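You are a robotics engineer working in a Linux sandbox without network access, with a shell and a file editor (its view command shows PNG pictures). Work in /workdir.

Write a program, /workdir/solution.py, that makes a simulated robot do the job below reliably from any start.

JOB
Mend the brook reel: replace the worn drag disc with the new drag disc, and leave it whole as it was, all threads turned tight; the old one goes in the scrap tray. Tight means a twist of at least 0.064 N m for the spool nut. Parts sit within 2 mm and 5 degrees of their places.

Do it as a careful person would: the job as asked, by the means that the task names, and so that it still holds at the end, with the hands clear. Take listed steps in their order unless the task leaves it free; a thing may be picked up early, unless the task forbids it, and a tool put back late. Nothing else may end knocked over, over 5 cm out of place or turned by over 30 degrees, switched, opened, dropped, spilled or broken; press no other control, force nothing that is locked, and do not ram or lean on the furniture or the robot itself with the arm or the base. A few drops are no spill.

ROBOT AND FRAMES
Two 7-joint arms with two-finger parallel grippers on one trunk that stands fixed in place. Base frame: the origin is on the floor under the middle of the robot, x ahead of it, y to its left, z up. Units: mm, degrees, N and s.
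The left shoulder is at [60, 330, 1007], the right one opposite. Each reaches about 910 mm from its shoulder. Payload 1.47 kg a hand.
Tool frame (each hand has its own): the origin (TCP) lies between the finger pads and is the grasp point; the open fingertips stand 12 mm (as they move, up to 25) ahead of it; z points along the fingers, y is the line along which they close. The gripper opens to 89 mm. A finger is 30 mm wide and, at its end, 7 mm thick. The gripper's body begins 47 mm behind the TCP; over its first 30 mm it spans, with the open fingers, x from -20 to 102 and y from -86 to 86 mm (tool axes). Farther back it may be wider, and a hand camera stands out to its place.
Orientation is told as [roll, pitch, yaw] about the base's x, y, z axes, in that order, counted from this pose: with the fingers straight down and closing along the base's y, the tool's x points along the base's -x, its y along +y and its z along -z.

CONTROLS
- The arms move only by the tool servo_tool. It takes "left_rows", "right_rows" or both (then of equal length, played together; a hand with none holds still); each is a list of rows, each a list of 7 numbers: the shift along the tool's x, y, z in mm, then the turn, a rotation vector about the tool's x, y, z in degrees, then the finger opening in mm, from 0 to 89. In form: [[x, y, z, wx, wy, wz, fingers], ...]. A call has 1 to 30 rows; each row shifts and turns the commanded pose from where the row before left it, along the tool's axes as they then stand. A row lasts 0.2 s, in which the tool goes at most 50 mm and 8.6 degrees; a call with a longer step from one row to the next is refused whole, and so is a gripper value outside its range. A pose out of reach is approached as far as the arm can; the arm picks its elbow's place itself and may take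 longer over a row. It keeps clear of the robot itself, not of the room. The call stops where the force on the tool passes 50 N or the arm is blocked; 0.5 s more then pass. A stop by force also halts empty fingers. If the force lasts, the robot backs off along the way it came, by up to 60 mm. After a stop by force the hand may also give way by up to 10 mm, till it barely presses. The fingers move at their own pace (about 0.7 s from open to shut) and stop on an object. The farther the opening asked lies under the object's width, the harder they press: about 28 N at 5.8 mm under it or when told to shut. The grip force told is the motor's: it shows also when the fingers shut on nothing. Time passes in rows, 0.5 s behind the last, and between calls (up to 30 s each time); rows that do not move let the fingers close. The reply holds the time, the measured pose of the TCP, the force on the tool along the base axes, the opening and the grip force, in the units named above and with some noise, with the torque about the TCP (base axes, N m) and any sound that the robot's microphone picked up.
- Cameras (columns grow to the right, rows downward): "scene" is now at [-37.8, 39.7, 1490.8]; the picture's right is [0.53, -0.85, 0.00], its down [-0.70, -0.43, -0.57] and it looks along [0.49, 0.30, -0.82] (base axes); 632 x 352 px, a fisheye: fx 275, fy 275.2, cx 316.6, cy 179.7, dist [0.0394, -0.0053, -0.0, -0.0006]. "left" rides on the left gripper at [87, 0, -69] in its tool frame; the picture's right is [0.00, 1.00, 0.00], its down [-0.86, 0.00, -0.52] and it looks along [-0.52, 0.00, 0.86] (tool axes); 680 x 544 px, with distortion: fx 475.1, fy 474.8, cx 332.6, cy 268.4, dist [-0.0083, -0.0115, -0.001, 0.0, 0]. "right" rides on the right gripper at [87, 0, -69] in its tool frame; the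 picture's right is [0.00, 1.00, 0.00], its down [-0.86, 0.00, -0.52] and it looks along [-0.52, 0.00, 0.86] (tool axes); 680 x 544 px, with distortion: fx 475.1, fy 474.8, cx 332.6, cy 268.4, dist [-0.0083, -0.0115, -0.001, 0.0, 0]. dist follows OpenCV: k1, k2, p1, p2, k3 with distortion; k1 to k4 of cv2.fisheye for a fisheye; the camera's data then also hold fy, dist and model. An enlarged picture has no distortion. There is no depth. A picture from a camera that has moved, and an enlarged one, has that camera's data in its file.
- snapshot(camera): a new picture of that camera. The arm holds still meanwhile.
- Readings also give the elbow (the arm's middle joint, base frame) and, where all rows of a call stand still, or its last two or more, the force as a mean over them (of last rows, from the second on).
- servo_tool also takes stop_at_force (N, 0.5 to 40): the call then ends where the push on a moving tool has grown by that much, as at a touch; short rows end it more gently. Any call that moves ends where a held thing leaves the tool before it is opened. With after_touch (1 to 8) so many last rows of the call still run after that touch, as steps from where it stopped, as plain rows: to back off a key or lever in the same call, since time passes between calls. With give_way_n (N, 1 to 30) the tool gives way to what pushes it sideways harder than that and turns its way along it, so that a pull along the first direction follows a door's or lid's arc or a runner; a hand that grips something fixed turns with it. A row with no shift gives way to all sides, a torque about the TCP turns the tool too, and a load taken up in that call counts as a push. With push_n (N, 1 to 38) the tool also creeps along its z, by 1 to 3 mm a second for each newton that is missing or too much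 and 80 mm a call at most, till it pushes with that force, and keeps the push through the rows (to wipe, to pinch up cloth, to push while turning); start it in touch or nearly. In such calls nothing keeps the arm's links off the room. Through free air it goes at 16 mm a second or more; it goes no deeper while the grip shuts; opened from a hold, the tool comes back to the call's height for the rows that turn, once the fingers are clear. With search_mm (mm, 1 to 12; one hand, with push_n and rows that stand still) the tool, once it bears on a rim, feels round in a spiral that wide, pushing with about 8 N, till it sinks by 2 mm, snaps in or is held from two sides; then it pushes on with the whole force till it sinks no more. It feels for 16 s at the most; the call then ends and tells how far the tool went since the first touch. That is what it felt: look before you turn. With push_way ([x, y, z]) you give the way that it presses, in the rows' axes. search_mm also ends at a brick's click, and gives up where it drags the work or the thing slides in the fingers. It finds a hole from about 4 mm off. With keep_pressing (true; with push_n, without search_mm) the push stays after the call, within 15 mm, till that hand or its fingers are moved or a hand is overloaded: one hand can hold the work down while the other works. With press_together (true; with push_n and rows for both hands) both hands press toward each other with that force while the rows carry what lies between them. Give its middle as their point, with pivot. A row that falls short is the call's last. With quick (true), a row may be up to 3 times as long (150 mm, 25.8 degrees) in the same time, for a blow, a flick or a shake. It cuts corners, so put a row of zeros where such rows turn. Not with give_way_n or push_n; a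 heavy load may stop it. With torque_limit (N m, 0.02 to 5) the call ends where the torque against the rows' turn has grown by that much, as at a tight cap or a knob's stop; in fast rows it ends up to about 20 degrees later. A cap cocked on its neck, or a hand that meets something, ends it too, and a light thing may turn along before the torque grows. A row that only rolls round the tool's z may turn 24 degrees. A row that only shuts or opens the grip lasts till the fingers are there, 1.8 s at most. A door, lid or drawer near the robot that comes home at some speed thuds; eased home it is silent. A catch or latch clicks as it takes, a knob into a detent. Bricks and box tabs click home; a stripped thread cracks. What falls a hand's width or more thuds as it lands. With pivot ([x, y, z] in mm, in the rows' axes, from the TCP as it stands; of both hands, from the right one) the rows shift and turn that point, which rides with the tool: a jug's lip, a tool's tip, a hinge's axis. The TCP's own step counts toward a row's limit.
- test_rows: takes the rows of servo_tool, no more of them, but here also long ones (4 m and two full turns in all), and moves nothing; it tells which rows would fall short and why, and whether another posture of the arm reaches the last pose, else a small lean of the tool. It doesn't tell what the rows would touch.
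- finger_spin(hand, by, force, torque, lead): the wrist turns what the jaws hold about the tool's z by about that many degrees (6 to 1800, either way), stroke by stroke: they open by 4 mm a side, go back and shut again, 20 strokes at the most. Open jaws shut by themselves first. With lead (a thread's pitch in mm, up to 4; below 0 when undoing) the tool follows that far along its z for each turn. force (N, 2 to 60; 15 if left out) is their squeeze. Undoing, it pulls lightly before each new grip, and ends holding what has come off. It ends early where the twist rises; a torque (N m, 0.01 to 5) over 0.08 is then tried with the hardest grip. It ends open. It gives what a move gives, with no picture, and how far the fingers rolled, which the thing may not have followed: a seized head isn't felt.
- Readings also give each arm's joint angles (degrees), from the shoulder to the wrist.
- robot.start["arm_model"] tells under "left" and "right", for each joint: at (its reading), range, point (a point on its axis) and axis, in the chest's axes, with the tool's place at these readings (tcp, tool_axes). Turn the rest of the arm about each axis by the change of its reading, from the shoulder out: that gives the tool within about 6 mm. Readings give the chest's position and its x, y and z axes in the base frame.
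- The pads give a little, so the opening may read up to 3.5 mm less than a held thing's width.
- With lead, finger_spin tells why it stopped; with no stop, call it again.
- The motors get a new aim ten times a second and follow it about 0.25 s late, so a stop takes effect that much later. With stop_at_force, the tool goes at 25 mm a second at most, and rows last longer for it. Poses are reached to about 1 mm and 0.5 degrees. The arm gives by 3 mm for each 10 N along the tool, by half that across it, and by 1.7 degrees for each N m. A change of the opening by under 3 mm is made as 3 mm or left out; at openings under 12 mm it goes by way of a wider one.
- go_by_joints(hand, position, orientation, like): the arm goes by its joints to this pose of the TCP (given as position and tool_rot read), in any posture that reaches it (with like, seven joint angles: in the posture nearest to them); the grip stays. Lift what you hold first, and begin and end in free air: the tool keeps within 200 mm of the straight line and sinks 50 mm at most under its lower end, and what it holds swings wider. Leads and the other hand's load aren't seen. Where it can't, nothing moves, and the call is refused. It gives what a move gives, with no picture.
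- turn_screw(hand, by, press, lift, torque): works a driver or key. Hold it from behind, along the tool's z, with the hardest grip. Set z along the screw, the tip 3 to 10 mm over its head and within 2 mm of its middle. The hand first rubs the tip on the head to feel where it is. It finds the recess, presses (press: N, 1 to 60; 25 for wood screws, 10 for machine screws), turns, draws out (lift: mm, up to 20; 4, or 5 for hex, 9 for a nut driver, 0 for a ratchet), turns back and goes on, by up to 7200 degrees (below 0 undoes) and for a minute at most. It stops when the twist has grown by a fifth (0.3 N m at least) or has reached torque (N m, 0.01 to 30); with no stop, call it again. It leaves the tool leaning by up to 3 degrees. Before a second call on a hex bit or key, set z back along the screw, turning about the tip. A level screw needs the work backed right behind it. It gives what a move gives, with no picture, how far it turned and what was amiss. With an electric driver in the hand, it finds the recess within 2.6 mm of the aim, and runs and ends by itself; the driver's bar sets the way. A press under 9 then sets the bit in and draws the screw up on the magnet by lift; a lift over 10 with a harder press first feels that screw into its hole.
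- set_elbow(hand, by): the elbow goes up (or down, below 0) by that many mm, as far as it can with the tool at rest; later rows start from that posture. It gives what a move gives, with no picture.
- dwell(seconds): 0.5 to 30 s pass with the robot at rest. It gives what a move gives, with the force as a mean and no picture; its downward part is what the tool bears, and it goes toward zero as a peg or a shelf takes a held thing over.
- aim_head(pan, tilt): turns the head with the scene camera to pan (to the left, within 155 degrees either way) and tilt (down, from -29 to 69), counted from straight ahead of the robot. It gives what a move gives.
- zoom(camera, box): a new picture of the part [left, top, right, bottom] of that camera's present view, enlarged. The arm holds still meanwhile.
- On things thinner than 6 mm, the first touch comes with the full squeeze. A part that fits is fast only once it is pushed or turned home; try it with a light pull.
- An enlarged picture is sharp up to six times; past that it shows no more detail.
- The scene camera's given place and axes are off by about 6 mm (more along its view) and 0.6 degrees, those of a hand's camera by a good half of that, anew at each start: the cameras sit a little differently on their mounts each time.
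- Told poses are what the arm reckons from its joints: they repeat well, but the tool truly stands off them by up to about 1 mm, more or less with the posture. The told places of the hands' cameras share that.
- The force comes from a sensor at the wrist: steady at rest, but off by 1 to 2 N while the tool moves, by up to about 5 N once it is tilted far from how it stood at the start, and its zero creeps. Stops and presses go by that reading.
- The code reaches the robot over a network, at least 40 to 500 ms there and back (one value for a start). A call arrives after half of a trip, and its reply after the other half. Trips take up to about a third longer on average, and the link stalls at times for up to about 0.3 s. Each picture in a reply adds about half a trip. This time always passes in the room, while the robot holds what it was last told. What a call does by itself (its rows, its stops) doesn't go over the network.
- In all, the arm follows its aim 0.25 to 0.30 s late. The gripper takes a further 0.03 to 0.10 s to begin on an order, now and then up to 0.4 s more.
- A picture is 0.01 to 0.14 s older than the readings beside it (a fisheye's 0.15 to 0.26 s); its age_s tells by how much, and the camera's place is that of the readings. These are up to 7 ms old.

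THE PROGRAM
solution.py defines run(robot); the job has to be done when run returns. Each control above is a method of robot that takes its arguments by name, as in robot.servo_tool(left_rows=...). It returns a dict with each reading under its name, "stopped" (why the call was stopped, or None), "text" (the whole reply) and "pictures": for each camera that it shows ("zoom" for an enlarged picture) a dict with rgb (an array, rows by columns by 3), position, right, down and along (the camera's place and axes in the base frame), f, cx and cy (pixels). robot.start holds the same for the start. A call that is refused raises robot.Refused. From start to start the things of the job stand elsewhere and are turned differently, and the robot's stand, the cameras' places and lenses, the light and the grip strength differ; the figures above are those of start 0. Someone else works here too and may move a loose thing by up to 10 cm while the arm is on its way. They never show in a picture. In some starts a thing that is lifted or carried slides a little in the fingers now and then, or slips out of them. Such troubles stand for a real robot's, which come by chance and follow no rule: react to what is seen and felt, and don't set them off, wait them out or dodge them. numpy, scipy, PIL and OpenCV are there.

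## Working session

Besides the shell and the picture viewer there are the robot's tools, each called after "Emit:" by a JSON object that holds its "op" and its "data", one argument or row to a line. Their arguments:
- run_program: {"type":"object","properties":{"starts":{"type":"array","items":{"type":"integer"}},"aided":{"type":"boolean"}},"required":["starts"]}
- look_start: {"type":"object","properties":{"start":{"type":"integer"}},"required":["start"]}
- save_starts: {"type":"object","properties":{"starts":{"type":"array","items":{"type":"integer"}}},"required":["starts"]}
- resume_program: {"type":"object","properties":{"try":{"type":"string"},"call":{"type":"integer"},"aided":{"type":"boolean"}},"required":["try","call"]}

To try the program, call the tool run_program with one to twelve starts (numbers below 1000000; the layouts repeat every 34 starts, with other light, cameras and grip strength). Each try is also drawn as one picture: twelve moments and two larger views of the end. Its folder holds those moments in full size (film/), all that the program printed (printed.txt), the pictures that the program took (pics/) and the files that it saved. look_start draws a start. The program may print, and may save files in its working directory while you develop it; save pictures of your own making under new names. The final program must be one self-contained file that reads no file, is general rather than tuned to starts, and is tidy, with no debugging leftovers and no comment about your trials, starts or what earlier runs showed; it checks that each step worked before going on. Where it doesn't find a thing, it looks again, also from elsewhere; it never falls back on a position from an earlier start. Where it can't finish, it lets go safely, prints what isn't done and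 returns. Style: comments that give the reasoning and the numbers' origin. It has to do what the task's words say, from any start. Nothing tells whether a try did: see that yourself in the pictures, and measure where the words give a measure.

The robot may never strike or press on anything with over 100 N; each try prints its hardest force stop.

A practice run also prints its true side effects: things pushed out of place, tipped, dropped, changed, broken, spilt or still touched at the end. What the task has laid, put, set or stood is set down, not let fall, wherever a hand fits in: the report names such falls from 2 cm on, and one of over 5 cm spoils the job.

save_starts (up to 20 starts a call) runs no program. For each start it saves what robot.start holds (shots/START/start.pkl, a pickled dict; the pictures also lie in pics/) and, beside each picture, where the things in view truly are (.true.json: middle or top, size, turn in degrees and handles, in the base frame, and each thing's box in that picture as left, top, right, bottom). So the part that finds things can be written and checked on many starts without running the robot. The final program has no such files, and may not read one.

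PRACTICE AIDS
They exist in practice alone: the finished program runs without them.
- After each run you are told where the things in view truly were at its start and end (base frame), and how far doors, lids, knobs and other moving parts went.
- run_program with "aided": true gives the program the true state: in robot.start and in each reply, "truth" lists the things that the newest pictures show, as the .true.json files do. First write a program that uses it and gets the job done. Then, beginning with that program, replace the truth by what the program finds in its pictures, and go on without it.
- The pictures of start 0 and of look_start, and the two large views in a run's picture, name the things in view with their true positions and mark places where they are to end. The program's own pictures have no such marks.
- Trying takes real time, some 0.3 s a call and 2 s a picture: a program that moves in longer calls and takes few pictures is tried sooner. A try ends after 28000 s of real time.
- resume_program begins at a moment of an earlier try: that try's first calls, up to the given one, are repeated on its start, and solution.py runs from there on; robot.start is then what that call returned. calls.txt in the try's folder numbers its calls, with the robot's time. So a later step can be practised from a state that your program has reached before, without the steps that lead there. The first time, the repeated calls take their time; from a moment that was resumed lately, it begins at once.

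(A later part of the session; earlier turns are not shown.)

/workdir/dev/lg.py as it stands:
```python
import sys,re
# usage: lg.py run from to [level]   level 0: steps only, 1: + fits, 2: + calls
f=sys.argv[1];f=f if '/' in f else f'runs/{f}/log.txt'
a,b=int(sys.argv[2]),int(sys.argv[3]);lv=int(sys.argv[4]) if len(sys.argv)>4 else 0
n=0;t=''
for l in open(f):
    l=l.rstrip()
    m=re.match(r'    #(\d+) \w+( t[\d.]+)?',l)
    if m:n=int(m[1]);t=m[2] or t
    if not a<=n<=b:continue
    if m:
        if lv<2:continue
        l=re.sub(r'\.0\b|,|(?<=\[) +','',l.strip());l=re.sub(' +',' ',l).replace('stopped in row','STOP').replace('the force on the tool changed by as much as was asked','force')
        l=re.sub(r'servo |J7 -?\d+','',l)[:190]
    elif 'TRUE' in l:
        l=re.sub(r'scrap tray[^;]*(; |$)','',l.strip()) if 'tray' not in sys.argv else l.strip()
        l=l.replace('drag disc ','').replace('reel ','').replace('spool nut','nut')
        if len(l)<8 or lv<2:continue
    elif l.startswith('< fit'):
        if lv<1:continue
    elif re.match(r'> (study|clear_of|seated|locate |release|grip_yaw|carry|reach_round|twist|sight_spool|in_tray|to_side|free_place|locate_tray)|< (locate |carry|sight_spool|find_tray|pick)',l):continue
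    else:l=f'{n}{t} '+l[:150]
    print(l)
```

```bash
cd /workdir && python3 dev/lg.py 017_start14 182 240 2; ls runs/017_start14 runs/017_start14/pics | head -80 | tr '\n' ' '
```

```text
#182 t358 l n3 [-14.3 58.8 1.3 0.4 0.3 0.2] [653.9 262.5 826.9] [-0.3 0.3 4.6] F[0.1 -0.9 0] T0 w88.9/0.2 
#183 zoom real 556
< fit worn P(648.5 232.2 742.2 y0.0 t0.0) = [P(646.2 232.8 746.2 y0.0 t0.0) 0.96]
< fit worn P(635.6 247.5 742.2 y0.0 t0.0) = [P(641.1 246.0 730.5 y0.0 t0.0) 0.23]
< fit worn P(629.3 251.7 742.2 y0.0 t0.0) = [P(627.3 253.3 748.3 y0.0 t0.0) 0.19]
< fit worn P(647.8 232.3 743.0 y0.0 t0.0) = [P(648.1 232.5 743.0 y0.0 t0.0) 0.77]
< fit worn P(647.7 232.3 743.0 y0.0 t0.0) = [P(648.1 232.3 743.0 y0.0 t0.0) 0.72]
183 t358.0 < study  = P(648.1 232.4 743.0 y0.0 t0.0)
#184 t360.9 l n5 [66.2 -15.7 -113. -0.3 -0.3 0. ] [589.9 241.2 940.2] [0.2 0 4.6] F[0.5 -0.5 0] T0.01 w88.9/0.1 
#185 snapshot real 560
185 t360.9 < locate_tray  = P(649.1 232.0 734.2 y104.0 t0.0)
185 t360.9 < in_tray  = True
185 t360.9 > bring new to_spindle seated
#186 t364.4 l n7 [-149. -75.6 116.8 0.2 -0. 0.7] [744.6 176.5 823.5] [0 0 3.8] F[0.2 -0.7 0] T0.01 w88.9/0.2 
#187 zoom real 564
< fit new P(749.4 206.8 738.2 y0.0 t0.0) = [P(746.7 205.7 742.7 y0.0 t0.0) 0.78]
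< fit new P(741.3 204.1 738.2 y0.0 t0.0) = [P(745.1 205.0 744.7 y0.0 t0.0) 0.47]
< fit new P(731.4 207.4 738.2 y0.0 t0.0) = [P(726.0 203.4 750.2 y0.0 t0.0) 0.14]
#188 t367.1 l n3 [-14. 59. 0.3 0. 0. -0.1] [754 236.6 823] [0 0 3.8] F[-0.1 -0.6 -0.2] T-0.01 w88.9/0.1 
#189 zoom real 569
< fit new P(749.4 206.8 738.2 y0.0 t0.0) = [P(746.9 207.6 742.5 y0.0 t0.0) 0.79]
< fit new P(735.3 198.1 738.2 y0.0 t0.0) = [P(732.3 198.0 745.2 y0.0 t0.0) 0.00]
< fit new P(730.8 207.7 738.2 y0.0 t0.0) = [P(728.0 210.1 747.2 y0.0 t0.0) 0.19]
< fit new P(749.2 206.7 738.2 y0.0 t0.0) = [P(749.6 206.9 738.2 y0.0 t0.0) 0.79]
< fit new P(749.1 206.9 738.2 y0.0 t0.0) = [P(749.5 206.8 738.2 y0.0 t0.0) 0.72]
189 t367.1 < study  = P(749.5 206.9 738.2 y0.0 t0.0)
189 t367.1 < seated  = False
189 t367.1 > to_spindle new P(749.5 206.9 738.2 y0.0 t0.0) left
189 t367.1 > sight_spindle
#190 t369.9 l n5 [44.7 -141.4 -20.2 0. 0. 9.7] [710 95 843.3] [-0.2 0 -5.9] F[0.2 -0.6 -0.1] T-0.01 w88.9/0.1 
#191 zoom real 573
< fit spindle P(709.3 95.6 773.2 y0.0 t0.0) = [P(709.3 95.6 773.2 y0.0 t0.0) 1.00]
191 t369.9 > pick left new P(749.5 206.9 738.2 y0.0 t0.0)
191 t369.9 < grip_yaw  = 3.88
#192 t373.4 l n4 [-33.1 113. 23.8 -0.2 -0. -9.8] [747.4 206.1 820.7] [0.1 0 3.9] F[0 -0.6 -0.2] T-0.01 w37.2/0.1 
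#193 t375 l n3 [-0.2 0.5 51.6 0.1 -0. 0. ] [747.6 207.4 768.5] [0.1 0 3.9] F[-0.1 -0.6 -0.3] T0.01 w37.2/0.1 
#194 t377 l n5 [0.1 -0.7 12.1 0.1 -0. 0. ] [747.6 206.4 756.8] [0.1 0 3.9] F[0.3 -0.6 -0.1] T0.01 w37.2/0 
#195 t378.6 l n2 [0. 0. 0. 0. 0. 0.] [747.7 206.5 757] [0.1 -0.1 3.9] F[0.2 -0.5 0] T0 w29.7/27.2 
TRUE new 749 206 734 166 0
#196 zoom real 582
< fit new P(749.6 206.6 738.1 y-0.1 t0.3) = [P(749.2 206.5 738.3 y-0.1 t0.3) 0.99]
196 t378.6 > thread_on left 20.00 A
#197 t381.6 l n6 [-0.1 0.1 -47.7 0. 0. 0. ] [747.3 206.5 804.6] [0.1 -0.1 3.9] F[0.1 -0.6 -0.7] T-0.01 w29.7/26.9 
TRUE new 749 206 782 166 0
#198 t384.2 l n8 [43.8 -109.3 -0.3 0.1 0.1 3.7] [708.8 96.2 805] [0 -0.1 0.2] F[0 -0.3 -0.4] T0 w29.7/27.2 
TRUE new 710 96 782 162 0
198 t384.2 > check_grasp left
#199 zoom real 591
< fit new P(709.8 95.9 785.9 y-3.8 t0.2) = [P(709.8 95.9 785.9 y-3.8 t0.2) 1.00]
#200 t386.4 l n1 [1. -0.6 3.3 0. 0.1 0. ] [707.2 94.9 801.6] [0 0 0.1] F[0 -0.4 -0.2] T0 w29.7/27 
TRUE new 709 95 779 162 0
#201 t387.7 l n1 [-0.4 0.4 -0.1 0. 0. -0.1] [707.4 95 801.8] [0 0 0.2] F[0 -0.3 -0.2] T0 w29.7/27 
#202 t389 l n1 [-0.3 0.4 0.1 0. 0. 0. ] [707.5 96 801.7] [0 0 0.2] F[-0.1 -0.8 -0.3] T0 w29.7/26.6 
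TRUE new 709 96 779 162 0
#203 t396.1 l n30 [-0.3 -0.4 35.1 0. 0. 0. ] [708.7 95.6 768.8] [0 -0.1 0.2] F[-1.7 0.1 3.9] T-0.01 w29.7/26.3 
TRUE new 710 95 746 162 0
#204 t397.6 l n2 [-0. -0. 2.3 0. 0. 0. ] [708.8 95.5 768.8] [0 -0.2 0.2] F[-1.8 0.4 6.1] T-0.01 w29.7/27.5 
#205 t399.6 l n5 [-0.1 0. -35.9 0. 0. 0. ] [707.3 95.6 799.1] [0 0 0.2] F[0.1 -0.6 -0.3] T0 w29.7/27 
TRUE new 709 96 776 162 0; frame 716 95 754 -91 0
205 t399.6 ! thread_on Mishap('the new drag disc does not go onto the spindle')
205 t399.6 ! to_spindle Mishap('the new drag disc does not go onto the spindle')
205 t399.6 > recover the new drag disc does not go onto the spindle
205 t399.6 > let_go left
#206 t402.4 l n8 [-42.6 111.1 0. 0. 0. 0. ] [750 207.2 798.5] [0 0 0.2] F[0 -0.6 -0.3] T-0.01 w29.7/26.5 
TRUE new 752 207 775 162 0; frame 716 95 754 -90 0
#207 t407 l n18 [0. 0. 43.4 0. 0. 0. ] [749.9 206.8 756.9] [0 -0.1 0.2] F[0.6 -0.8 1.5] T-0.01 w29.7/27 
TRUE new 752 207 734 162 0
#208 t408.5 l n1 [0. 0. 0. 0. 0. 0.] [749.8 206.8 755.7] [0 -0.1 0.1] F[-0.1 -0.7 0] T0 w36.7/0.1 
TRUE new 751 207 734 162 0
#209 t410.9 l n7 [-0.1 0. -63.5 0. 0. 0. ] [749.3 207.4 819.1] [0 -0.1 0.2] F[-0.2 -0.6 -0.6] T0.01 w36.7/0.1 
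#210 t412.4 l n2 [4.8 -30.1 -4.1 -0. 0.1 -3.7] [745.4 177.7 823.5] [-0.1 0.2 4.1] F[0.2 -0.6 -0.1] T0 w88.9/0 
#211 zoom real 628
< fit new P(751.7 206.8 738.2 y0.0 t0.0) = [P(748.9 205.7 742.5 y0.0 t0.0) 0.84]
< fit new P(743.3 205.0 738.2 y0.0 t0.0) = [P(748.3 205.6 743.2 y0.0 t0.0) 0.73]
< fit new P(734.9 204.4 738.2 y0.0 t0.0) = [P(734.4 204.8 738.7 y0.0 t0.0) 0.00]
#212 t415 l n3 [-13.9 57.8 0.2 -0.1 -0.2 0.2] [755.2 235.7 823.5] [0 0.1 3.8] F[0 -0.5 -0.3] T0 w88.9/0.1 
#213 zoom real 631
< fit new P(751.4 206.8 738.2 y0.0 t0.0) = [P(748.8 207.5 742.6 y0.0 t0.0) 0.78]
< fit new P(742.7 206.2 738.2 y0.0 t0.0) = [P(742.6 208.1 745.7 y0.0 t0.0) 0.12]
< fit new P(734.9 204.4 738.2 y0.0 t0.0) = [P(735.6 203.4 736.3 y0.0 t0.0) 0.00]
< fit new P(751.3 206.7 738.2 y0.0 t0.0) = [P(751.6 206.9 738.2 y0.0 t0.0) 0.73]
< fit new P(751.0 206.9 738.2 y0.0 t0.0) = [P(751.4 206.8 738.2 y0.0 t0.0) 0.69]
213 t415.0 < study  = P(751.5 206.8 738.2 y0.0 t0.0)
213 t415.0 < seated  = False
213 t415.0 > to_spindle new P(751.5 206.8 738.2 y0.0 t0.0) left
213 t415.0 > sight_spindle
#214 t418 l n5 [46.3 -139.8 -19.6 -0. -0.1 9.6] [708.5 95.9 843.3] [-0.1 -0.2 -6] F[-0.1 -0.3 -0.4] T0.01 w88.9/0.1 
#215 zoom real 634
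< fit spindle P(709.6 94.8 773.2 y0.0 t0.0) = [P(709.5 94.8 773.2 y0.0 t0.0) 1.00]
215 t418.0 > pick left new P(751.5 206.8 738.2 y0.0 t0.0)
215 t418.0 < grip_yaw  = 3.91
#216 t420.9 l n4 [-36.5 112.2 24. -0.1 0.2 -9.9] [749.6 206.6 818.7] [-0.1 0 4] F[0 -0.5 -0.3] T0 w37.2/0 
#217 t422.5 l n3 [0.1 0.2 49.6 -0.1 0. 0.1] [748.5 206.7 769.1] [0 0.1 4] F[0.3 -0.3 -0.3] T0 w37.2/0.1 
#218 t423.7 l n1 [-0.7 -0.1 -0. -0. -0.1 0.1] [750.3 206.6 769.8] [0 0 4] F[0.1 -0.6 -0.1] T0 w37.2/0.1 
#219 t426.1 l n6 [0.8 0.1 13.4 0. 0. 0.1] [749.3 206.8 756.3] [0 0 4] F[0.3 -0.8 0] T0 w37.2/0 
#220 t427.8 l n2 [0. 0. 0. 0. 0. 0.] [749.3 206.9 756.1] [0 0 4] F[0.1 -0.4 0.1] T0 w29.9/27.2 
#221 zoom real 644
< fit new P(751.6 207.3 738.0 y-0.1 t0.0) = [P(751.6 207.2 738.3 y-0.1 t0.0) 1.00]
221 t427.8 > thread_on left 20.00 A
#222 t430.8 l n6 [0. 0. -47.7 0. 0. 0. ] [749.3 206.8 804.2] [0 0 4] F[-0.1 -0.2 -0.6] T-0.01 w29.9/27.1 
TRUE new 752 207 782 162 0
#223 t433.4 l n8 [46.5 -110.2 0.4 0. 0. 3.8] [707.6 95.8 803.6] [0.2 0 -0.1] F[0 -0.4 -0.3] T-0.01 w29.9/27.2 
TRUE new 710 96 781 158 0
223 t433.4 > check_grasp left
#224 zoom real 652
TRUE new 710 95 782 158 0
< fit new P(709.7 95.3 785.9 y-4.2 t0.1) = [P(709.7 95.3 785.9 y-4.2 t0.1) 1.00]
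#225 t435.7 l n1 [0.3 -1. 2.8 0.2 0. -0.3] [707 94.2 801] [0.1 0 -0.1] F[0.3 -0.4 -0.1] T0.01 w29.9/27.2 
TRUE new 709 94 779 158 0
#226 t437 l n1 [-0.2 0.4 0.1 0.1 0. -0.3] [707 94.2 801.1] [0.1 0 0.4] F[0.3 -0.3 -0.2] T0.01 w29.9/26.6 
#227 t438.2 l n1 [-0.2 0.4 0.2 0.1 -0. 0.2] [707.1 95.3 800.9] [-0.2 0.1 0.3] F[-0.1 -1.3 -0.4] T0 w29.9/26.9 
TRUE new 709 95 779 158 0
#228 t445.3 l n30 [-0.2 -0.4 35.2 -0.2 -0.1 0.1] [707.8 94.6 768.2] [0.1 -0.1 0.4] F[-1.4 0 3.9] T0 w29.9/26.8 
TRUE new 710 95 746 158 0
#229 t446.9 l n2 [-0. -0. 2.3 -0. -0. 0. ] [707.9 94.5 768.1] [0.1 -0.2 0.4] F[-2.4 0.7 7.5] T0 w29.9/27.2 
#230 t449 l n5 [-0.1 0.1 -35.7 0. 0. 0. ] [706.8 95.1 798.3] [0.1 0 0.4] F[0.1 -0.6 -0.4] T-0.01 w29.9/27.1 
TRUE new 709 95 776 158 0
230 t449.0 ! thread_on Mishap('the new drag disc does not go onto the spindle')
230 t449.0 ! to_spindle Mishap('the new drag disc does not go onto the spindle')
230 t449.0 > recover the new drag disc does not go onto the spindle
230 t449.0 > let_go left
#231 t451.8 l n9 [-45.5 111.4 0.2 0. 0. 0. ] [739.9 175.1 797.4] [0.1 0 0.4] F[-0.1 -0.7 -0.3] T-0.01 w19.1/0  ['STOP 7 (left hand): the held thing left the tool; the commanded pose is now t
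TRUE new 708 157 734 160 180
231 t451.8 ! let_go Mishap('the left arm was stopped: stopped in row 7 (left hand): the held thing left the tool; the commanded pose is now the measured one')
231 t451.8 ! recover Mishap('the left arm was stopped: stopped in row 7 (left hand): the held thing left the tool; the commanded pose is now the measured one')
231 t451.8 ! bring Mishap('the left arm was stopped: stopped in row 7 (left hand): the held thing left the tool; the commanded pose is now the measured one')
231 t451.8 > let_go left
#232 t453.4 l n3 [0. 0. -21.8 0. 0. 0. ] [739.4 175.2 819.1] [0.1 0 0.4] F[0.3 -0.6 -0.6] T0 w19.1/0.1 
#233 t454.8 l n2 [0. 0.1 -58.1 0. 0. 0. ] [739.5 174.9 876.9] [0.1 0 0.4] F[0.2 -0.6 -0.8] T0 w19.1/0.1 
#234 go_by t457.6 l [459.9 329 998.1] [0 0 25.2] F[0.1 -0.6 -0.3] T-0.01 w19.1/0 
234 t457.6 > let_go right
runs/017_start14: calls.txt film film.png log.txt pics printed.txt solution.py  runs/017_start14/pics: 000_left.json 000_left.png 000_right.json 000_right.png 000_scene.json 000_scene.png 005_left.json 005_left.png 007_zoom.json 007_zoom.png 010_zoom.json 010_zoom.png 012_zoom.json 012_zoom.png 015_zoom.json 015_zoom.png 017_zoom.json 017_zoom.png 020_zoom.json 020_zoom.png 022_zoom.json 022_zoom.png 025_zoom.json 025_zoom.png 037_zoom.json 037_zoom.png 039_zoom.json 039_zoom.png 045_left.json 045_left.png 047_left.json 047_left.png 050_zoom.json 050_zoom.png 052_zoom.json 052_zoom.png 055_left.json 055_left.png 064_zoom.json 064_zoom.png 075_zoom.json 075_zoom.png 078_zoom.json 078_zoom.png 080_zoom.json 080_zoom.png 083_zoom.json 083_zoom.png 085_left.json 085_left.png 151_zoom.json 151_zoom.png 156_zoom.json 156_zoom.png 166_zoom.json 166_zoom.png 169_zoom.json 169_zoom.png 171_zoom.json 171_zoom.png 173_zoom.json 173_zoom.png 175_left.json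 175_left.png 183_zoom.json 183_zoom.png 193_zoom.json 193_zoom.png 195_zoom.json 195_zoom.png 
```

```bash
cd /workdir && grep -h -B3 -A2 "left the tool" runs/017_start*/log.txt | grep -v "^[<>!]" | cut -c1-230 | sed 's/scrap tray[^;]*;\?//g' | head -60; cat runs/017_start0/printed.txt; cat runs/017_start14/printed.txt
```

```text
    #231 servo t451.8 l n9 [-45.5 111.4   0.2   0.    0.    0. ] [739.9, 175.1, 797.4] [0.1, 0.0, 0.4] F[-0.1, -0.7, -0.3] T-0.01 w19.1/0.0 J7 -167 ['stopped in row 7 (left hand): the held thing left the tool; the commanded pose i
      TRUE new drag disc 708 157 734 160 180
    #232 servo t453.4 l n3 [  0.    0.  -21.8   0.    0.    0. ] [739.4, 175.2, 819.1] [0.1, 0.0, 0.4] F[0.3, -0.6, -0.6] T0.0 w19.1/0.1 J7 -167 
--
    #151 servo t251.4 l n5 [  0.1   0.1 -36.8   0.    0.    0. ] [713.0, 93.9, 807.9] [0.2, 0.2, 0.1] F[0.0, -0.5, -0.2] T0.01 w59.6/24.9 J7 -163 
      TRUE reel spool 712 94 796 -128 0; reel frame 718 94 754 -89 0
    #152 servo t253.2 l n7 [ -1.6 103.4   0.3   0.2  -0.2  -2.3] [712.3, 179.4, 808.5] [-0.3, -0.2, 1.9] F[-1.1, 0.0, 0.1] T0.0 w49.6/0.0 J7 -169 ['stopped in row 6 (left hand): the held thing left the tool; the commanded pose is 
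      TRUE reel spool 720 179 748 -131 0
Trying again: the new drag disc does not go onto the spindle.
Trying again: the new drag disc does not go onto the spindle.
Trying again: the new drag disc is not in the fingers.
Trying again: the spool does not go onto the spindle.
Trying again: the spool does not go onto the spindle.
Trying again: the spool nut does not go onto the spindle.
Trying again: the spool nut does not go onto the spindle.
Stopped: the spool nut was not found. Not done: turn the spool nut on tight.
real s 1026 cpu 15
Trying again: the new drag disc does not go onto the spindle.
Trying again: the new drag disc does not go onto the spindle.
Stopped: the left arm was stopped: stopped in row 7 (left hand): the held thing left the tool; the commanded pose is now the measured one. Not done: fit the new drag disc; fit the spool; turn the spool nut on tight.
real s 681 cpu 6
```

```bash
cd /workdir && python3 dev/lg.py 017_start17 246 296 2 | cut -c1-150
```

```text
#246 t385 r n2 [0. 0. 0. 0. 0. 0.] [638.3 -52.2 764.6] [0 0.3 -3.3] F[0.2 0.1 -0.4] T0.03 w16/23.1 
#247 zoom real 608
< fit nut P(638.3 -52.2 748.9 y0.0 t0.4) = [P(637.9 -52.6 749.2 y0.0 t0.4) 0.82]
247 t385.0 > thread_on right 60.30 A
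#248 t387.4 r n7 [0.3 0. -52.6 0. 0. 0. ] [637.9 -52.6 817.1] [0 0.3 -3.3] F[0 0.4 -0.6] T0.03 w16/23.2 
TRUE nut 637 -53 791 7 0
#249 t389 r n5 [-74.9 0.9 -0.4 0. -0.3 -3.5] [712.4 -54.6 817.3] [0.2 -0.5 -0.1] F[-0.3 -0.1 -0.7] T0.03 w16/23.1 
TRUE nut 712 -55 792 10 1
249 t389.0 > check_grasp right
#250 zoom real 614
< fit nut P(712.2 -55.1 802.2 y3.2 t0.9) = [P(712.2 -55.1 802.2 y3.2 t0.9) 0.82]
#251 t390.2 r n1 [-0.4 0.5 8.1 0.2 0.5 -0.3] [713.6 -54.3 808.9] [0.2 0 0.4] F[-0.2 0.2 -0.7] T0.03 w16/22.6 
TRUE nut 713 -54 783 11 0
#252 t391.1 r n1 [0.5 0.1 -0.2 0.2 -0. 0.2] [712.8 -54.2 809.4] [-0.3 0 0.4] F[0 0.3 -0.6] T0.04 w16/23 
TRUE nut 712 -55 784 11 0
#253 t393.6 r n10 [-0. 0.1 7.4 -0.3 0. 0.2] [712.4 -54.3 805.1] [-0.1 0.1 0] F[-0.8 -0.3 -0.5] T0.03 w16/22.5  ['STOP 9 (right hand): force; the comma
TRUE new 712 -55 746 16 0; spool 712 -55 759 -131 0; nut 712 -55 779 10 0
#254 t394.5 r n1 [-0. 0. 0.8 0. 0. 0. ] [712.4 -54.2 805.1] [-0.2 0.1 0] F[-1.5 -1.8 1.6] T0.03 w16/22.5 
TRUE spool 712 -54 759 -131 0; nut 712 -54 779 10 0
254 t394.5 > screw_down
#255 t396 r n4 [0. 0. 0. 0. 0. 90.] [712.2 -54.6 805.2] [-0.5 0.1 -90.2] F[-3.3 -2.9 2.8] T0.04 w16/22.9 
TRUE new 712 -54 746 16 1; spool 712 -54 760 -131 1; nut 712 -54 780 -80 1; frame 718 -55 754 -91 1
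255 t396.0 > next_stroke P(712.2 -54.5 805.0 y-179.8 t180.0) 90
#256 t399.2 r n7 [0. 0. 0. 0. 0. -90.] [712.7 -54.1 804.2] [-0.1 0.4 0.1] F[-0.1 -1.3 -0.7] T0.04 w16/21.2 
TRUE new 712 -54 746 16 0; spool 712 -54 759 -131 0; nut 712 -54 779 -80 0; frame 718 -55 754 -91 0
#257 t401.1 r n4 [0. 0. 0. 0. 0. 90.] [712.6 -53.9 804.9] [-0.5 -0.2 -90.1] F[-1.6 -1.7 -0.5] T0.04 w16/20.9 
TRUE new 712 -54 747 16 2; spool 712 -54 760 -131 2; nut 712 -53 780 -170 2; frame 718 -54 755 -91 2
257 t401.1 > next_stroke P(712.2 -54.5 805.0 y-179.8 t180.0) 90
#258 t404.1 r n7 [0. 0. 0. 0. 0. -90.] [713.3 -53.7 804.3] [-0.1 0.2 -0.1] F[0.1 -0.7 -0.7] T0.02 w16/21 
TRUE new 712 -54 746 16 1; spool 712 -54 759 -131 1; nut 712 -54 779 -170 1; frame 718 -55 754 -91 1
#259 t406 r n4 [0. 0. 0. 0. 0. 90.] [712.7 -53.9 805.1] [-0.5 -0.4 -90.1] F[-1.6 -2.1 -0.3] T0.04 w16/21 
TRUE new 712 -54 747 16 3; spool 712 -54 760 -131 3; nut 712 -53 780 99 3; frame 718 -54 755 -91 3
259 t406.0 > next_stroke P(712.2 -54.5 805.0 y-179.8 t180.0) 90
#260 t409 r n7 [0. 0. 0. 0. 0. -90.] [712.6 -53.8 804.2] [0 0 -0.1] F[0.4 -0.8 -0.7] T0.02 w16/21.2 
TRUE new 712 -54 746 16 1; spool 712 -54 760 -131 1; nut 712 -54 779 99 1; frame 718 -55 754 -91 1
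#261 t410.6 r n4 [0. 0. 0. 0. 0. 90.] [712.3 -54 804.7] [-0.2 -0.3 -76.9] F[0.4 -1.2 -0.4] T0.03 w16/20.5  ['STOP 4 (right hand): the torque grew by t
TRUE new 712 -54 747 16 2; spool 712 -54 760 -131 2; nut 712 -53 780 22 2; frame 718 -54 755 -91 2
#262 t411.7 r n1 [0. 0. 0. 0. 0. 0.] [712.4 -53.9 804.7] [-0.2 -0.2 -76.9] F[0.1 0 -0.7] T0.03 w24.8/0.1 
TRUE new 712 -54 746 16 0; spool 712 -54 759 -131 0; nut 712 -55 779 22 0; frame 718 -55 754 -91 0
#263 t413.2 r n4 [0. 0. 0. 0. 0. -77.1] [712.6 -54.5 804.5] [-0.1 0.1 0.5] F[0.2 -0.2 -0.8] T0.04 w24.8/0 
#264 t414.4 r n2 [0. 0. 0. 0. 0. 0.] [712.6 -54.6 804.2] [-0.1 0.2 0.4] F[0.1 0.2 -0.9] T0.04 w15.6/20.7 
TRUE new 712 -55 746 17 0; spool 712 -55 759 -130 0; nut 712 -55 779 23 0
#265 t415.3 r n1 [0. 0. 0. 0. 0. 6.] [712.6 -54.6 804.2] [-0.1 0.1 -5.7] F[0.4 -0.3 -0.9] T0.03 w15.6/20.5 
TRUE new 712 -55 746 16 0; spool 712 -55 759 -131 0; nut 712 -55 779 17 0
#266 t416.2 r n1 [0. 0. 0. 0. 0. 6.] [712.6 -54.7 804.2] [-0.1 0.1 -11.6] F[0 -0.3 -1] T0.03 w15.6/21.3 
TRUE nut 712 -55 779 11 0
#267 t417.1 r n1 [0. 0. 0. 0. 0. 6.] [712.6 -54.7 804.2] [-0.1 0.1 -17.8] F[0.1 -0.3 -1] T0.03 w15.6/20.8 
TRUE nut 712 -55 779 4 0
#268 t418 r n1 [0. 0. 0. 0. 0. 6.] [712.5 -54.8 804.2] [-0.1 0.2 -23.6] F[0 -0.3 -0.9] T0.03 w15.6/20.8 
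TRUE nut 712 -55 779 -1 0
#269 t418.8 r n1 [0. 0. 0. 0. 0. 6.] [712.5 -54.8 804.2] [-0.1 0.2 -29.6] F[-0.2 -0.1 -0.8] T0.03 w15.6/21.1 
TRUE nut 712 -55 779 -7 0
#270 t419.7 r n1 [0. 0. 0. 0. 0. 6.] [712.5 -54.8 804.2] [-0.1 0.2 -35.7] F[-0.2 0 -0.7] T0.04 w15.6/21 
TRUE nut 712 -55 779 -13 0; frame 718 -55 754 -92 0
#271 t420.6 r n1 [0. 0. 0. 0. 0. 6.] [712.3 -54.6 804.3] [-0.4 0 -41.7] F[0.2 -0.1 -1.1] T0.04 w15.6/21.1 
TRUE nut 711 -54 779 -19 0
#272 t421.5 r n1 [0. 0. 0. 0. 0. 6.] [712.3 -54.9 804.2] [-0.3 0.1 -47.6] F[-0.2 -0.3 -0.7] T0.04 w15.6/20.6 
TRUE nut 712 -55 779 -25 0
#273 t422.4 r n1 [0. 0. 0. 0. 0. 6.] [712.2 -54.9 804.2] [-0.3 0.2 -53.7] F[-0.6 0 -0.7] T0.04 w15.6/20.6 
TRUE nut 712 -55 779 -31 0; frame 718 -55 754 -91 0
#274 t423.4 r n1 [0. 0. 0. 0. 0. 0.] [712.3 -54.8 804.2] [-0.3 0.1 -53.7] F[-0.2 -0.2 -0.7] T0.02 w24.8/0 
#275 t424.7 r n3 [0. -0.1 -21.5 0. 0. 0. ] [712.6 -55.2 826.1] [-0.3 0.1 -53.7] F[0.1 0 -0.8] T0.03 w24.8/0 
#276 t427.2 r n9 [-16.8 -23.1 -49.6 -0.2 -0.3 -62.6] [717.4 -84.3 875.9] [-0.3 -0.2 9] F[0.3 -0.3 -0.5] T0.03 w88.8/0 
#277 zoom real 669
< fit nut P(710.8 -55.0 790.7 y0.0 t0.0) = [P(711.8 -54.6 788.9 y0.0 t0.0) 1.00]
< fit nut P(703.3 -59.2 790.7 y0.0 t0.0) = [P(704.4 -58.5 787.6 y0.0 t0.0) 0.48]
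< fit nut P(718.3 -54.7 790.7 y0.0 t0.0) = [P(709.7 -58.6 804.0 y0.0 t0.0) 0.21]
#278 t428.8 r n3 [14.1 57.8 -0.1 -0.3 0.2 0.1] [694.3 -28.7 875.7] [0.2 0.3 8.8] F[0 -0.1 -0.1] T0.03 w88.8/0.1 
#279 zoom real 671
< fit nut P(710.5 -54.4 790.7 y0.0 t0.0) = [P(712.0 -54.5 788.4 y0.0 t0.0) 1.00]
< fit nut P(700.6 -53.5 790.7 y0.0 t0.0) = [P(701.5 -53.5 789.1 y0.0 t0.0) 0.48]
< fit nut P(715.9 -56.5 790.7 y0.0 t0.0) = [P(704.3 -55.2 806.0 y0.0 t0.0) 0.21]
< fit nut P(712.0 -54.4 788.5 y0.0 t0.0) = [P(712.0 -54.4 788.5 y0.0 t0.0) 1.00]
< fit nut P(711.9 -54.5 788.5 y0.0 t0.0) = [P(711.9 -54.5 788.5 y0.0 t0.0) 1.00]
279 t428.8 < study  = P(711.9 -54.5 788.5 y0.0 t0.0)
279 t428.8 > to_spindle nut P(711.9 -54.5 788.5 y0.0 t0.0) right
#280 t430.4 r n3 [-15. -27.8 55.1 0.2 -0.3 8.6] [713.1 -54.6 820.6] [0.2 0 0] F[0 -0.2 -0.9] T0.03 w24.4/0.1 
#281 t432.4 r n7 [0.9 0.1 15.6 0.2 0. -0.2] [712.6 -54.6 805.2] [-0.4 0 0.5] F[0.2 -0.1 -0.7] T0.03 w24.4/0 
#282 t433.7 r n2 [0. 0. 0. 0. 0. 0.] [712.6 -54.6 805.1] [-0.4 0 0.5] F[0.1 -0.1 -0.7] T0.03 w16/21.8 
282 t433.7 > screw_down
#283 t435.6 r n4 [0. 0. 0. 0. 0. 90.] [711.8 -54.9 805] [0 -0.3 -89.7] F[-2.9 -2.3 0.7] T0.04 w16/21.3 
TRUE spool 712 -54 759 -131 0; nut 712 -54 779 -121 0; frame 718 -55 754 -92 0
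283 t435.6 > next_stroke P(712.2 -54.5 805.0 y-179.8 t180.0) 90
#284 t438.4 r n7 [0. 0. 0. 0. 0. -90.] [712.6 -54.5 805.1] [-0.2 -0.3 0.4] F[0.2 -0.2 -0.8] T0.03 w16/21.3 
TRUE spool 712 -55 759 -131 0; nut 712 -55 778 -121 0; frame 718 -55 754 -91 0
#285 t440.2 r n4 [0. 0. 0. 0. 0. 90.] [711.8 -55.2 804.8] [-0.1 -0.5 -89.6] F[-1.8 -0.5 -0.3] T0.04 w16/20.8 
TRUE new 712 -54 746 16 0; spool 712 -54 759 -131 0; nut 712 -54 778 149 0; frame 718 -55 754 -92 0
285 t440.2 > next_stroke P(712.2 -54.5 805.0 y-179.8 t180.0) 90
#286 t443.3 r n7 [0. 0. 0. 0. 0. -90.] [712.4 -54.9 805.4] [-0.3 -0.2 0.6] F[0 -0.1 0.1] T0.04 w16/21.6 
TRUE new 712 -55 746 16 0; spool 712 -55 759 -131 0; nut 712 -55 778 150 0; frame 718 -55 754 -91 0
#287 t444.9 r n4 [0. 0. 0. 0. 0. 90.] [711.6 -55.1 805.5] [-0.1 -0.4 -89.6] F[-2.2 -0.6 0.5] T0.03 w16/20.9 
TRUE new 712 -55 746 15 0; spool 712 -55 759 -132 0; nut 712 -55 778 60 0; frame 718 -55 754 -92 0
287 t444.9 > next_stroke P(712.2 -54.5 805.0 y-179.8 t180.0) 90
#288 t447.8 r n7 [0. 0. 0.3 0. 0. -90. ] [712.2 -54.4 804.7] [-0.1 -0.1 0.6] F[-0.4 -0.1 -0.6] T0.04 w16/21.3 
TRUE new 712 -54 746 16 0; spool 712 -55 759 -131 0; frame 718 -55 754 -91 0
#289 t449.8 r n4 [0. 0. 0. 0. 0. 90.] [711.8 -54.9 804.6] [-0.2 -0.4 -89.5] F[-2 -1 -0.4] T0.03 w16/21.3 
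TRUE new 712 -54 746 15 0; spool 712 -54 759 -132 0; nut 712 -55 778 -30 0; frame 718 -55 754 -92 0
289 t449.8 > next_stroke P(712.2 -54.5 805.0 y-179.8 t180.0) 90
#290 t452.6 r n7 [0. 0. 0. 0. 0. -90.] [712.1 -54.4 804.5] [-0.1 -0.3 0.6] F[0.4 -0.3 -0.7] T0.04 w16/20.6 
TRUE new 711 -54 746 15 0; nut 712 -55 778 -29 0; frame 718 -55 754 -91 0
#291 t454.1 r n4 [0. 0. 0. 0. 0. 90.] [711.7 -54.8 804.5] [-0.1 -0.4 -89.6] F[-2 -0.7 0.2] T0.02 w16/21.1 
TRUE new 712 -54 746 15 0; nut 712 -54 778 -119 0; frame 718 -55 754 -92 0
291 t454.1 > next_stroke P(712.2 -54.5 805.0 y-179.8 t180.0) 90
#292 t456.8 r n7 [0. 0. 0. 0. 0. -90.] [712 -54.6 805] [-0.1 -0.4 0.5] F[0.5 -0.5 -0.8] T0.04 w16/21.3 
TRUE new 712 -55 746 15 0; spool 712 -55 759 -132 0; nut 712 -55 778 -119 0; frame 718 -55 754 -91 0
#293 t458.3 r n4 [0. 0. 0. 0. 0. 90.] [711.6 -54.7 804.9] [0.1 -0.3 -89.7] F[-2.4 -0.7 -0.1] T0.04 w16/21.3 
TRUE new 712 -54 746 15 0; spool 712 -54 759 -132 0; nut 712 -55 778 151 0; frame 718 -55 754 -92 0
293 t458.3 > next_stroke P(712.2 -54.5 805.0 y-179.8 t180.0) 90
#294 t461.1 r n7 [0. 0. 0. 0. 0. -90.] [712 -55 804.3] [-0.2 -0.1 0.6] F[0.3 0.3 -0.7] T0.05 w16/21.6 
TRUE new 712 -55 746 16 0; spool 712 -55 759 -131 0; nut 712 -55 778 152 0; frame 718 -55 754 -91 0
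#295 t463.2 r n4 [0. 0. 0. 0. 0. 90.] [711.8 -54.9 804.5] [-0.1 -0.3 -89.4] F[-1.4 -0.2 -0.6] T0.03 w16/20.9 
TRUE new 712 -55 746 15 1; spool 712 -55 760 -132 1; nut 712 -55 778 62 0; frame 718 -55 754 -91 1
295 t463.2 > next_stroke P(712.2 -54.5 805.0 y-179.8 t180.0) 90
#296 t466.1 r n7 [0. 0. 0. 0. 0. -90.] [712.8 -54.9 805.4] [-0.1 -0.2 0.4] F[0.9 -0.1 0.7] T0.04 w16/22 
TRUE new 711 -55 746 16 0; spool 711 -55 759 -132 0; nut 711 -55 777 63 0; frame 718 -55 754 -91 0
```

```bash
cd /workdir && python3 dev/lg.py 017_start0 252 264 2 | cut -c1-170; echo; python3 dev/lg.py 017_start0 326 340 2 | grep -v "^< fit" | cut -c1-170; echo;  python3 dev/lg.py 017_start32 238 247 2 | grep -v "^< fit" | cut -c1-170
```

```text
#252 zoom real 604
< fit new P(666.3 -186.2 738.4 y-0.1 t0.0) = [P(665.9 -186.9 738.1 y-0.1 t0.0) 1.00]
252 t377.8 > thread_on right 20.00 A
#253 t380.2 r n7 [0. -0.1 -48.3 0. 0. 0. ] [664.3 -186.8 804.9] [-0.1 0 -1.1] F[0 0.1 0.1] T0.01 w29.5/24.6 
TRUE new 666 -186 782 71 0
#254 t382.7 r n10 [-43.8 131.6 -0.2 -0.1 -0. -1.3] [709.3 -54.6 805.6] [0.2 -0.3 0.2] F[0 -0.1 0.1] T0.01 w29.5/24.3 
TRUE new 711 -54 783 72 0
254 t382.7 > check_grasp right
#255 zoom real 611
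TRUE new 711 -54 782 72 0
< fit new P(710.9 -55.3 786.3 y1.3 t0.0) = [P(710.9 -55.3 786.3 y1.3 t0.0) 1.00]
#256 t383.6 r n1 [-0. -1. 3.6 0.2 0.3 0.1] [709.3 -56 801] [-0.1 0.2 0.2] F[0.1 -0.1 0.1] T0.01 w29.5/24.9 
TRUE new 710 -56 778 72 0
#257 t384.4 r n1 [-0. 0.3 -0.7 -0.1 -0.2 0. ] [709.4 -55.9 801.3] [0 0.2 0.2] F[0.1 0.1 -0.2] T0.02 w29.5/25.1 
TRUE new 711 -56 779 72 0
#258 t385.2 r n1 [0. 0.2 -0.5 -0. -0.2 0. ] [709.2 -55.8 802.8] [0.2 -0.3 0.2] F[0 0.1 0] T0.01 w29.5/24.8 
TRUE new 711 -56 780 72 0
#259 t386 r n1 [-0.1 0.1 0.5 0.2 0.3 0.1] [709.1 -55.8 801.9] [-0.5 0 0.2] F[0.1 0.1 0.2] T0.01 w22.1/1.6 
TRUE new 710 -55 764 21 4
259 t386.0 ! thread_on Mishap('the new drag disc is not in the fingers')
259 t386.0 ! to_spindle Mishap('the new drag disc is not in the fingers')
259 t386.0 > recover the new drag disc is not in the fingers
259 t386.0 > let_go right
#260 t387 r n1 [0. 0. 0. 0. 0. 0.] [709.1 -55.8 802.1] [-0.5 -0.1 0.2] F[0.1 0.2 0.2] T0.01 w37.7/0 
TRUE new 711 -56 746 -27 0
#261 t387.9 r n2 [-0. -0.1 -17. 0. 0. 0. ] [709.3 -55.5 819.2] [-0.5 -0.1 0.2] F[0.1 -0.2 0.2] T0.01 w37.7/0.1 
#262 t389.1 r n3 [-7.4 -29.5 -3.7 -0.5 0.1 -8.7] [717.9 -85.2 822.4] [0.4 -0.1 8.7] F[0 -0.2 0.4] T0.01 w88.8/0 
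#263 zoom real 619
< fit new P(723.5 -49.2 738.1 y0.0 t0.0) = [P(716.7 -53.3 748.5 y0.0 t0.0) 0.32]
< fit new P(718.4 -54.9 738.1 y0.0 t0.0) = [P(710.1 -57.4 751.6 y0.0 t0.0) 0.78]
< fit new P(707.0 -43.2 738.1 y0.0 t0.0) = [P(702.0 -47.7 747.3 y0.0 t0.0) 0.29]
#264 t390.5 r n3 [14.6 58.7 -0.4 0.4 0.1 -0.2] [694.1 -28.7 823.2] [-0.3 0.2 9.1] F[0 -0.2 0.2] T0.01 w88.8/0.1 

#326 zoom real 744
326 t478.7 < study  = P(739.9 -189.2 755.1 y-129.9 t0.0)
326 t478.7 < seated  = False
326 t478.7 > to_spindle spool P(739.9 -189.2 755.1 y-129.9 t0.0) right
326 t478.7 > sight_spindle
#327 t480.5 r n4 [23.7 101.6 -3.2 -0.2 -0.1 -11. ] [707.2 -57.7 843.6] [0.2 -0.2 9] F[0.1 0 0.4] T0.02 w88.8/0.1 
#328 zoom real 747
328 t480.5 > pick right spool P(739.9 -189.2 755.1 y-129.9 t0.0)
328 t480.5 < grip_yaw  = 0.40
#329 t482 r n4 [-19.2 -134. 24.2 0.2 0.2 8.6] [740.4 -188.9 818.6] [0.2 0.1 0.5] F[-0.1 0.6 0.4] T0.01 w70.8/0.1 
#330 t483.8 r n2 [0.5 -0.4 36.2 0.2 -0.1 0.1] [739 -190 781.5] [-0.3 0.1 0.5] F[-0.1 -0.1 0.1] T0.02 w70.8/0 
#331 t486.1 r n9 [-0.9 0.9 21.1 -0.3 -0.1 0.1] [740.3 -189 761] [-0.2 0 0.5] F[0.2 -0.1 0.2] T0.01 w70.8/0.1 
#332 t487.3 r n2 [0. 0. 0. 0. 0. 0.] [740.1 -189.1 760.8] [-0.3 0 0.5] F[-0.4 -0.1 0.5] T0.01 w59.5/26.6 
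TRUE spool 740 -189 749 -130 0
#333 zoom real 755
333 t487.3 > thread_on right 36.00 A
#334 t489.4 r n6 [0. -0.3 -47.8 0. 0. 0. ] [740.2 -189.1 809.1] [-0.2 0 0.5] F[-0.1 -0.1 -0.1] T0.02 w59.5/26.2 
TRUE spool 740 -189 797 -130 0
#335 t492.2 r n10 [26.5 133.5 0.2 -0.2 0. 0.3] [713.5 -54.8 809.4] [0.2 -0.1 0.1] F[0 0 -0.3] T0.01 w59.5/26.3 
TRUE spool 713 -54 797 -130 1
335 t492.2 > check_grasp right
#336 zoom real 765
TRUE spool 713 -55 797 -130 1
#337 t493.1 r n1 [0.6 -1. 3.7 0.2 0.1 -0.1] [713.1 -56.7 805.6] [0.2 -0.1 0.1] F[0.1 -0.1 -0.3] T0.02 w59.5/26.1 
TRUE spool 712 -56 793 -130 1
#338 t494.7 r n1 [0.1 0.6 -0. 0.2 0.1 -0.1] [712.6 -55.8 806.5] [-0.1 0.3 0.1] F[0 0.1 -0.3] T0 w59.5/26.1 
TRUE spool 712 -56 794 -130 0
#339 t495.5 r n1 [-0.2 0. 0.6 -0.1 -0.3 -0.1] [712.7 -55.7 805.6] [-0.3 -0.4 0.1] F[-0.2 -0.2 -0.4] T0 w59.5/26.4 
TRUE spool 712 -55 793 -130 0
#340 t500.1 r n30 [-0.1 0. 35. -0.3 0.4 -0. ] [713.6 -55.6 787.4] [0.2 -0.4 0.1] F[-0.2 0.1 1] T0 w59.5/26  ['STOP 20 (right hand): force; the commanded pose now ']
TRUE new 712 -56 746 -28 0; spool 713 -55 775 -130 1; frame 718 -55 754 -89 0

#238 t373.6 l n2 [72. -8.5 22.5 0.2 -0.3 -12.7] [637.6 89.2 820.3] [-0.1 0.1 6.6] F[-0.6 0.2 0] T0 w24.8/0.1 
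#239 t375 l n3 [-0.1 -0.3 40.7 -0.1 -0.1 0.2] [638.2 87.8 779.6] [0.2 -0.2 6.4] F[-0.2 0 0.1] T0 w24.8/0.1 
TRUE nut 641 145 739 -101 0
#240 t375.9 l n1 [0.3 0.7 0. 0.2 0.2 0. ] [637.7 89 779.5] [-0.3 0 6.4] F[-0.3 -0.4 -0.4] T0 w24.8/0 
#241 t378.1 l n7 [0.1 -0.1 15.4 -0.3 0. 0. ] [638 89.3 763.7] [-0.2 -0.1 6.4] F[-0.5 0.1 0.3] T0.01 w24.8/0.1 
#242 t379.4 l n2 [0. 0. 0. 0. 0. 0.] [637.9 89.3 763.6] [-0.2 -0.1 5.9] F[-0.5 -0.2 0.2] T0 w5.2/0.1 
242 t379.4 ! pick Mishap('the spool nut is not in the fingers')
242 t379.4 ! to_spindle Mishap('the spool nut is not in the fingers')
242 t379.4 > recover the spool nut is not in the fingers
242 t379.4 > let_go left
#243 t380.6 l n1 [0. 0. 0. 0. 0. 0.] [637.9 89.3 763.6] [-0.2 -0.1 5.9] F[-0.5 -0.1 0.1] T0 w24.4/0 
#244 t382.5 l n6 [-0.1 -0.2 -55.7 0. 0. 0. ] [637.4 89.1 820] [-0.2 -0.1 5.9] F[-0.6 -0.4 -0.3] T0 w24.4/0 
#245 t383.8 l n3 [12.1 -27. -13.3 -0.2 0.1 14.5] [626.9 61.1 832.9] [0.1 0.1 -8.4] F[-0.7 -0.1 0.1] T-0.01 w88.4/0 
#246 zoom real 609
#247 t385.9 l n5 [51.6 44.3 -107.3 0.1 -0.1 0.2] [582.4 112.5 940.9] [0 0 -8.3] F[-0.2 -0.5 0] T-0.01 w88.4/0 
```

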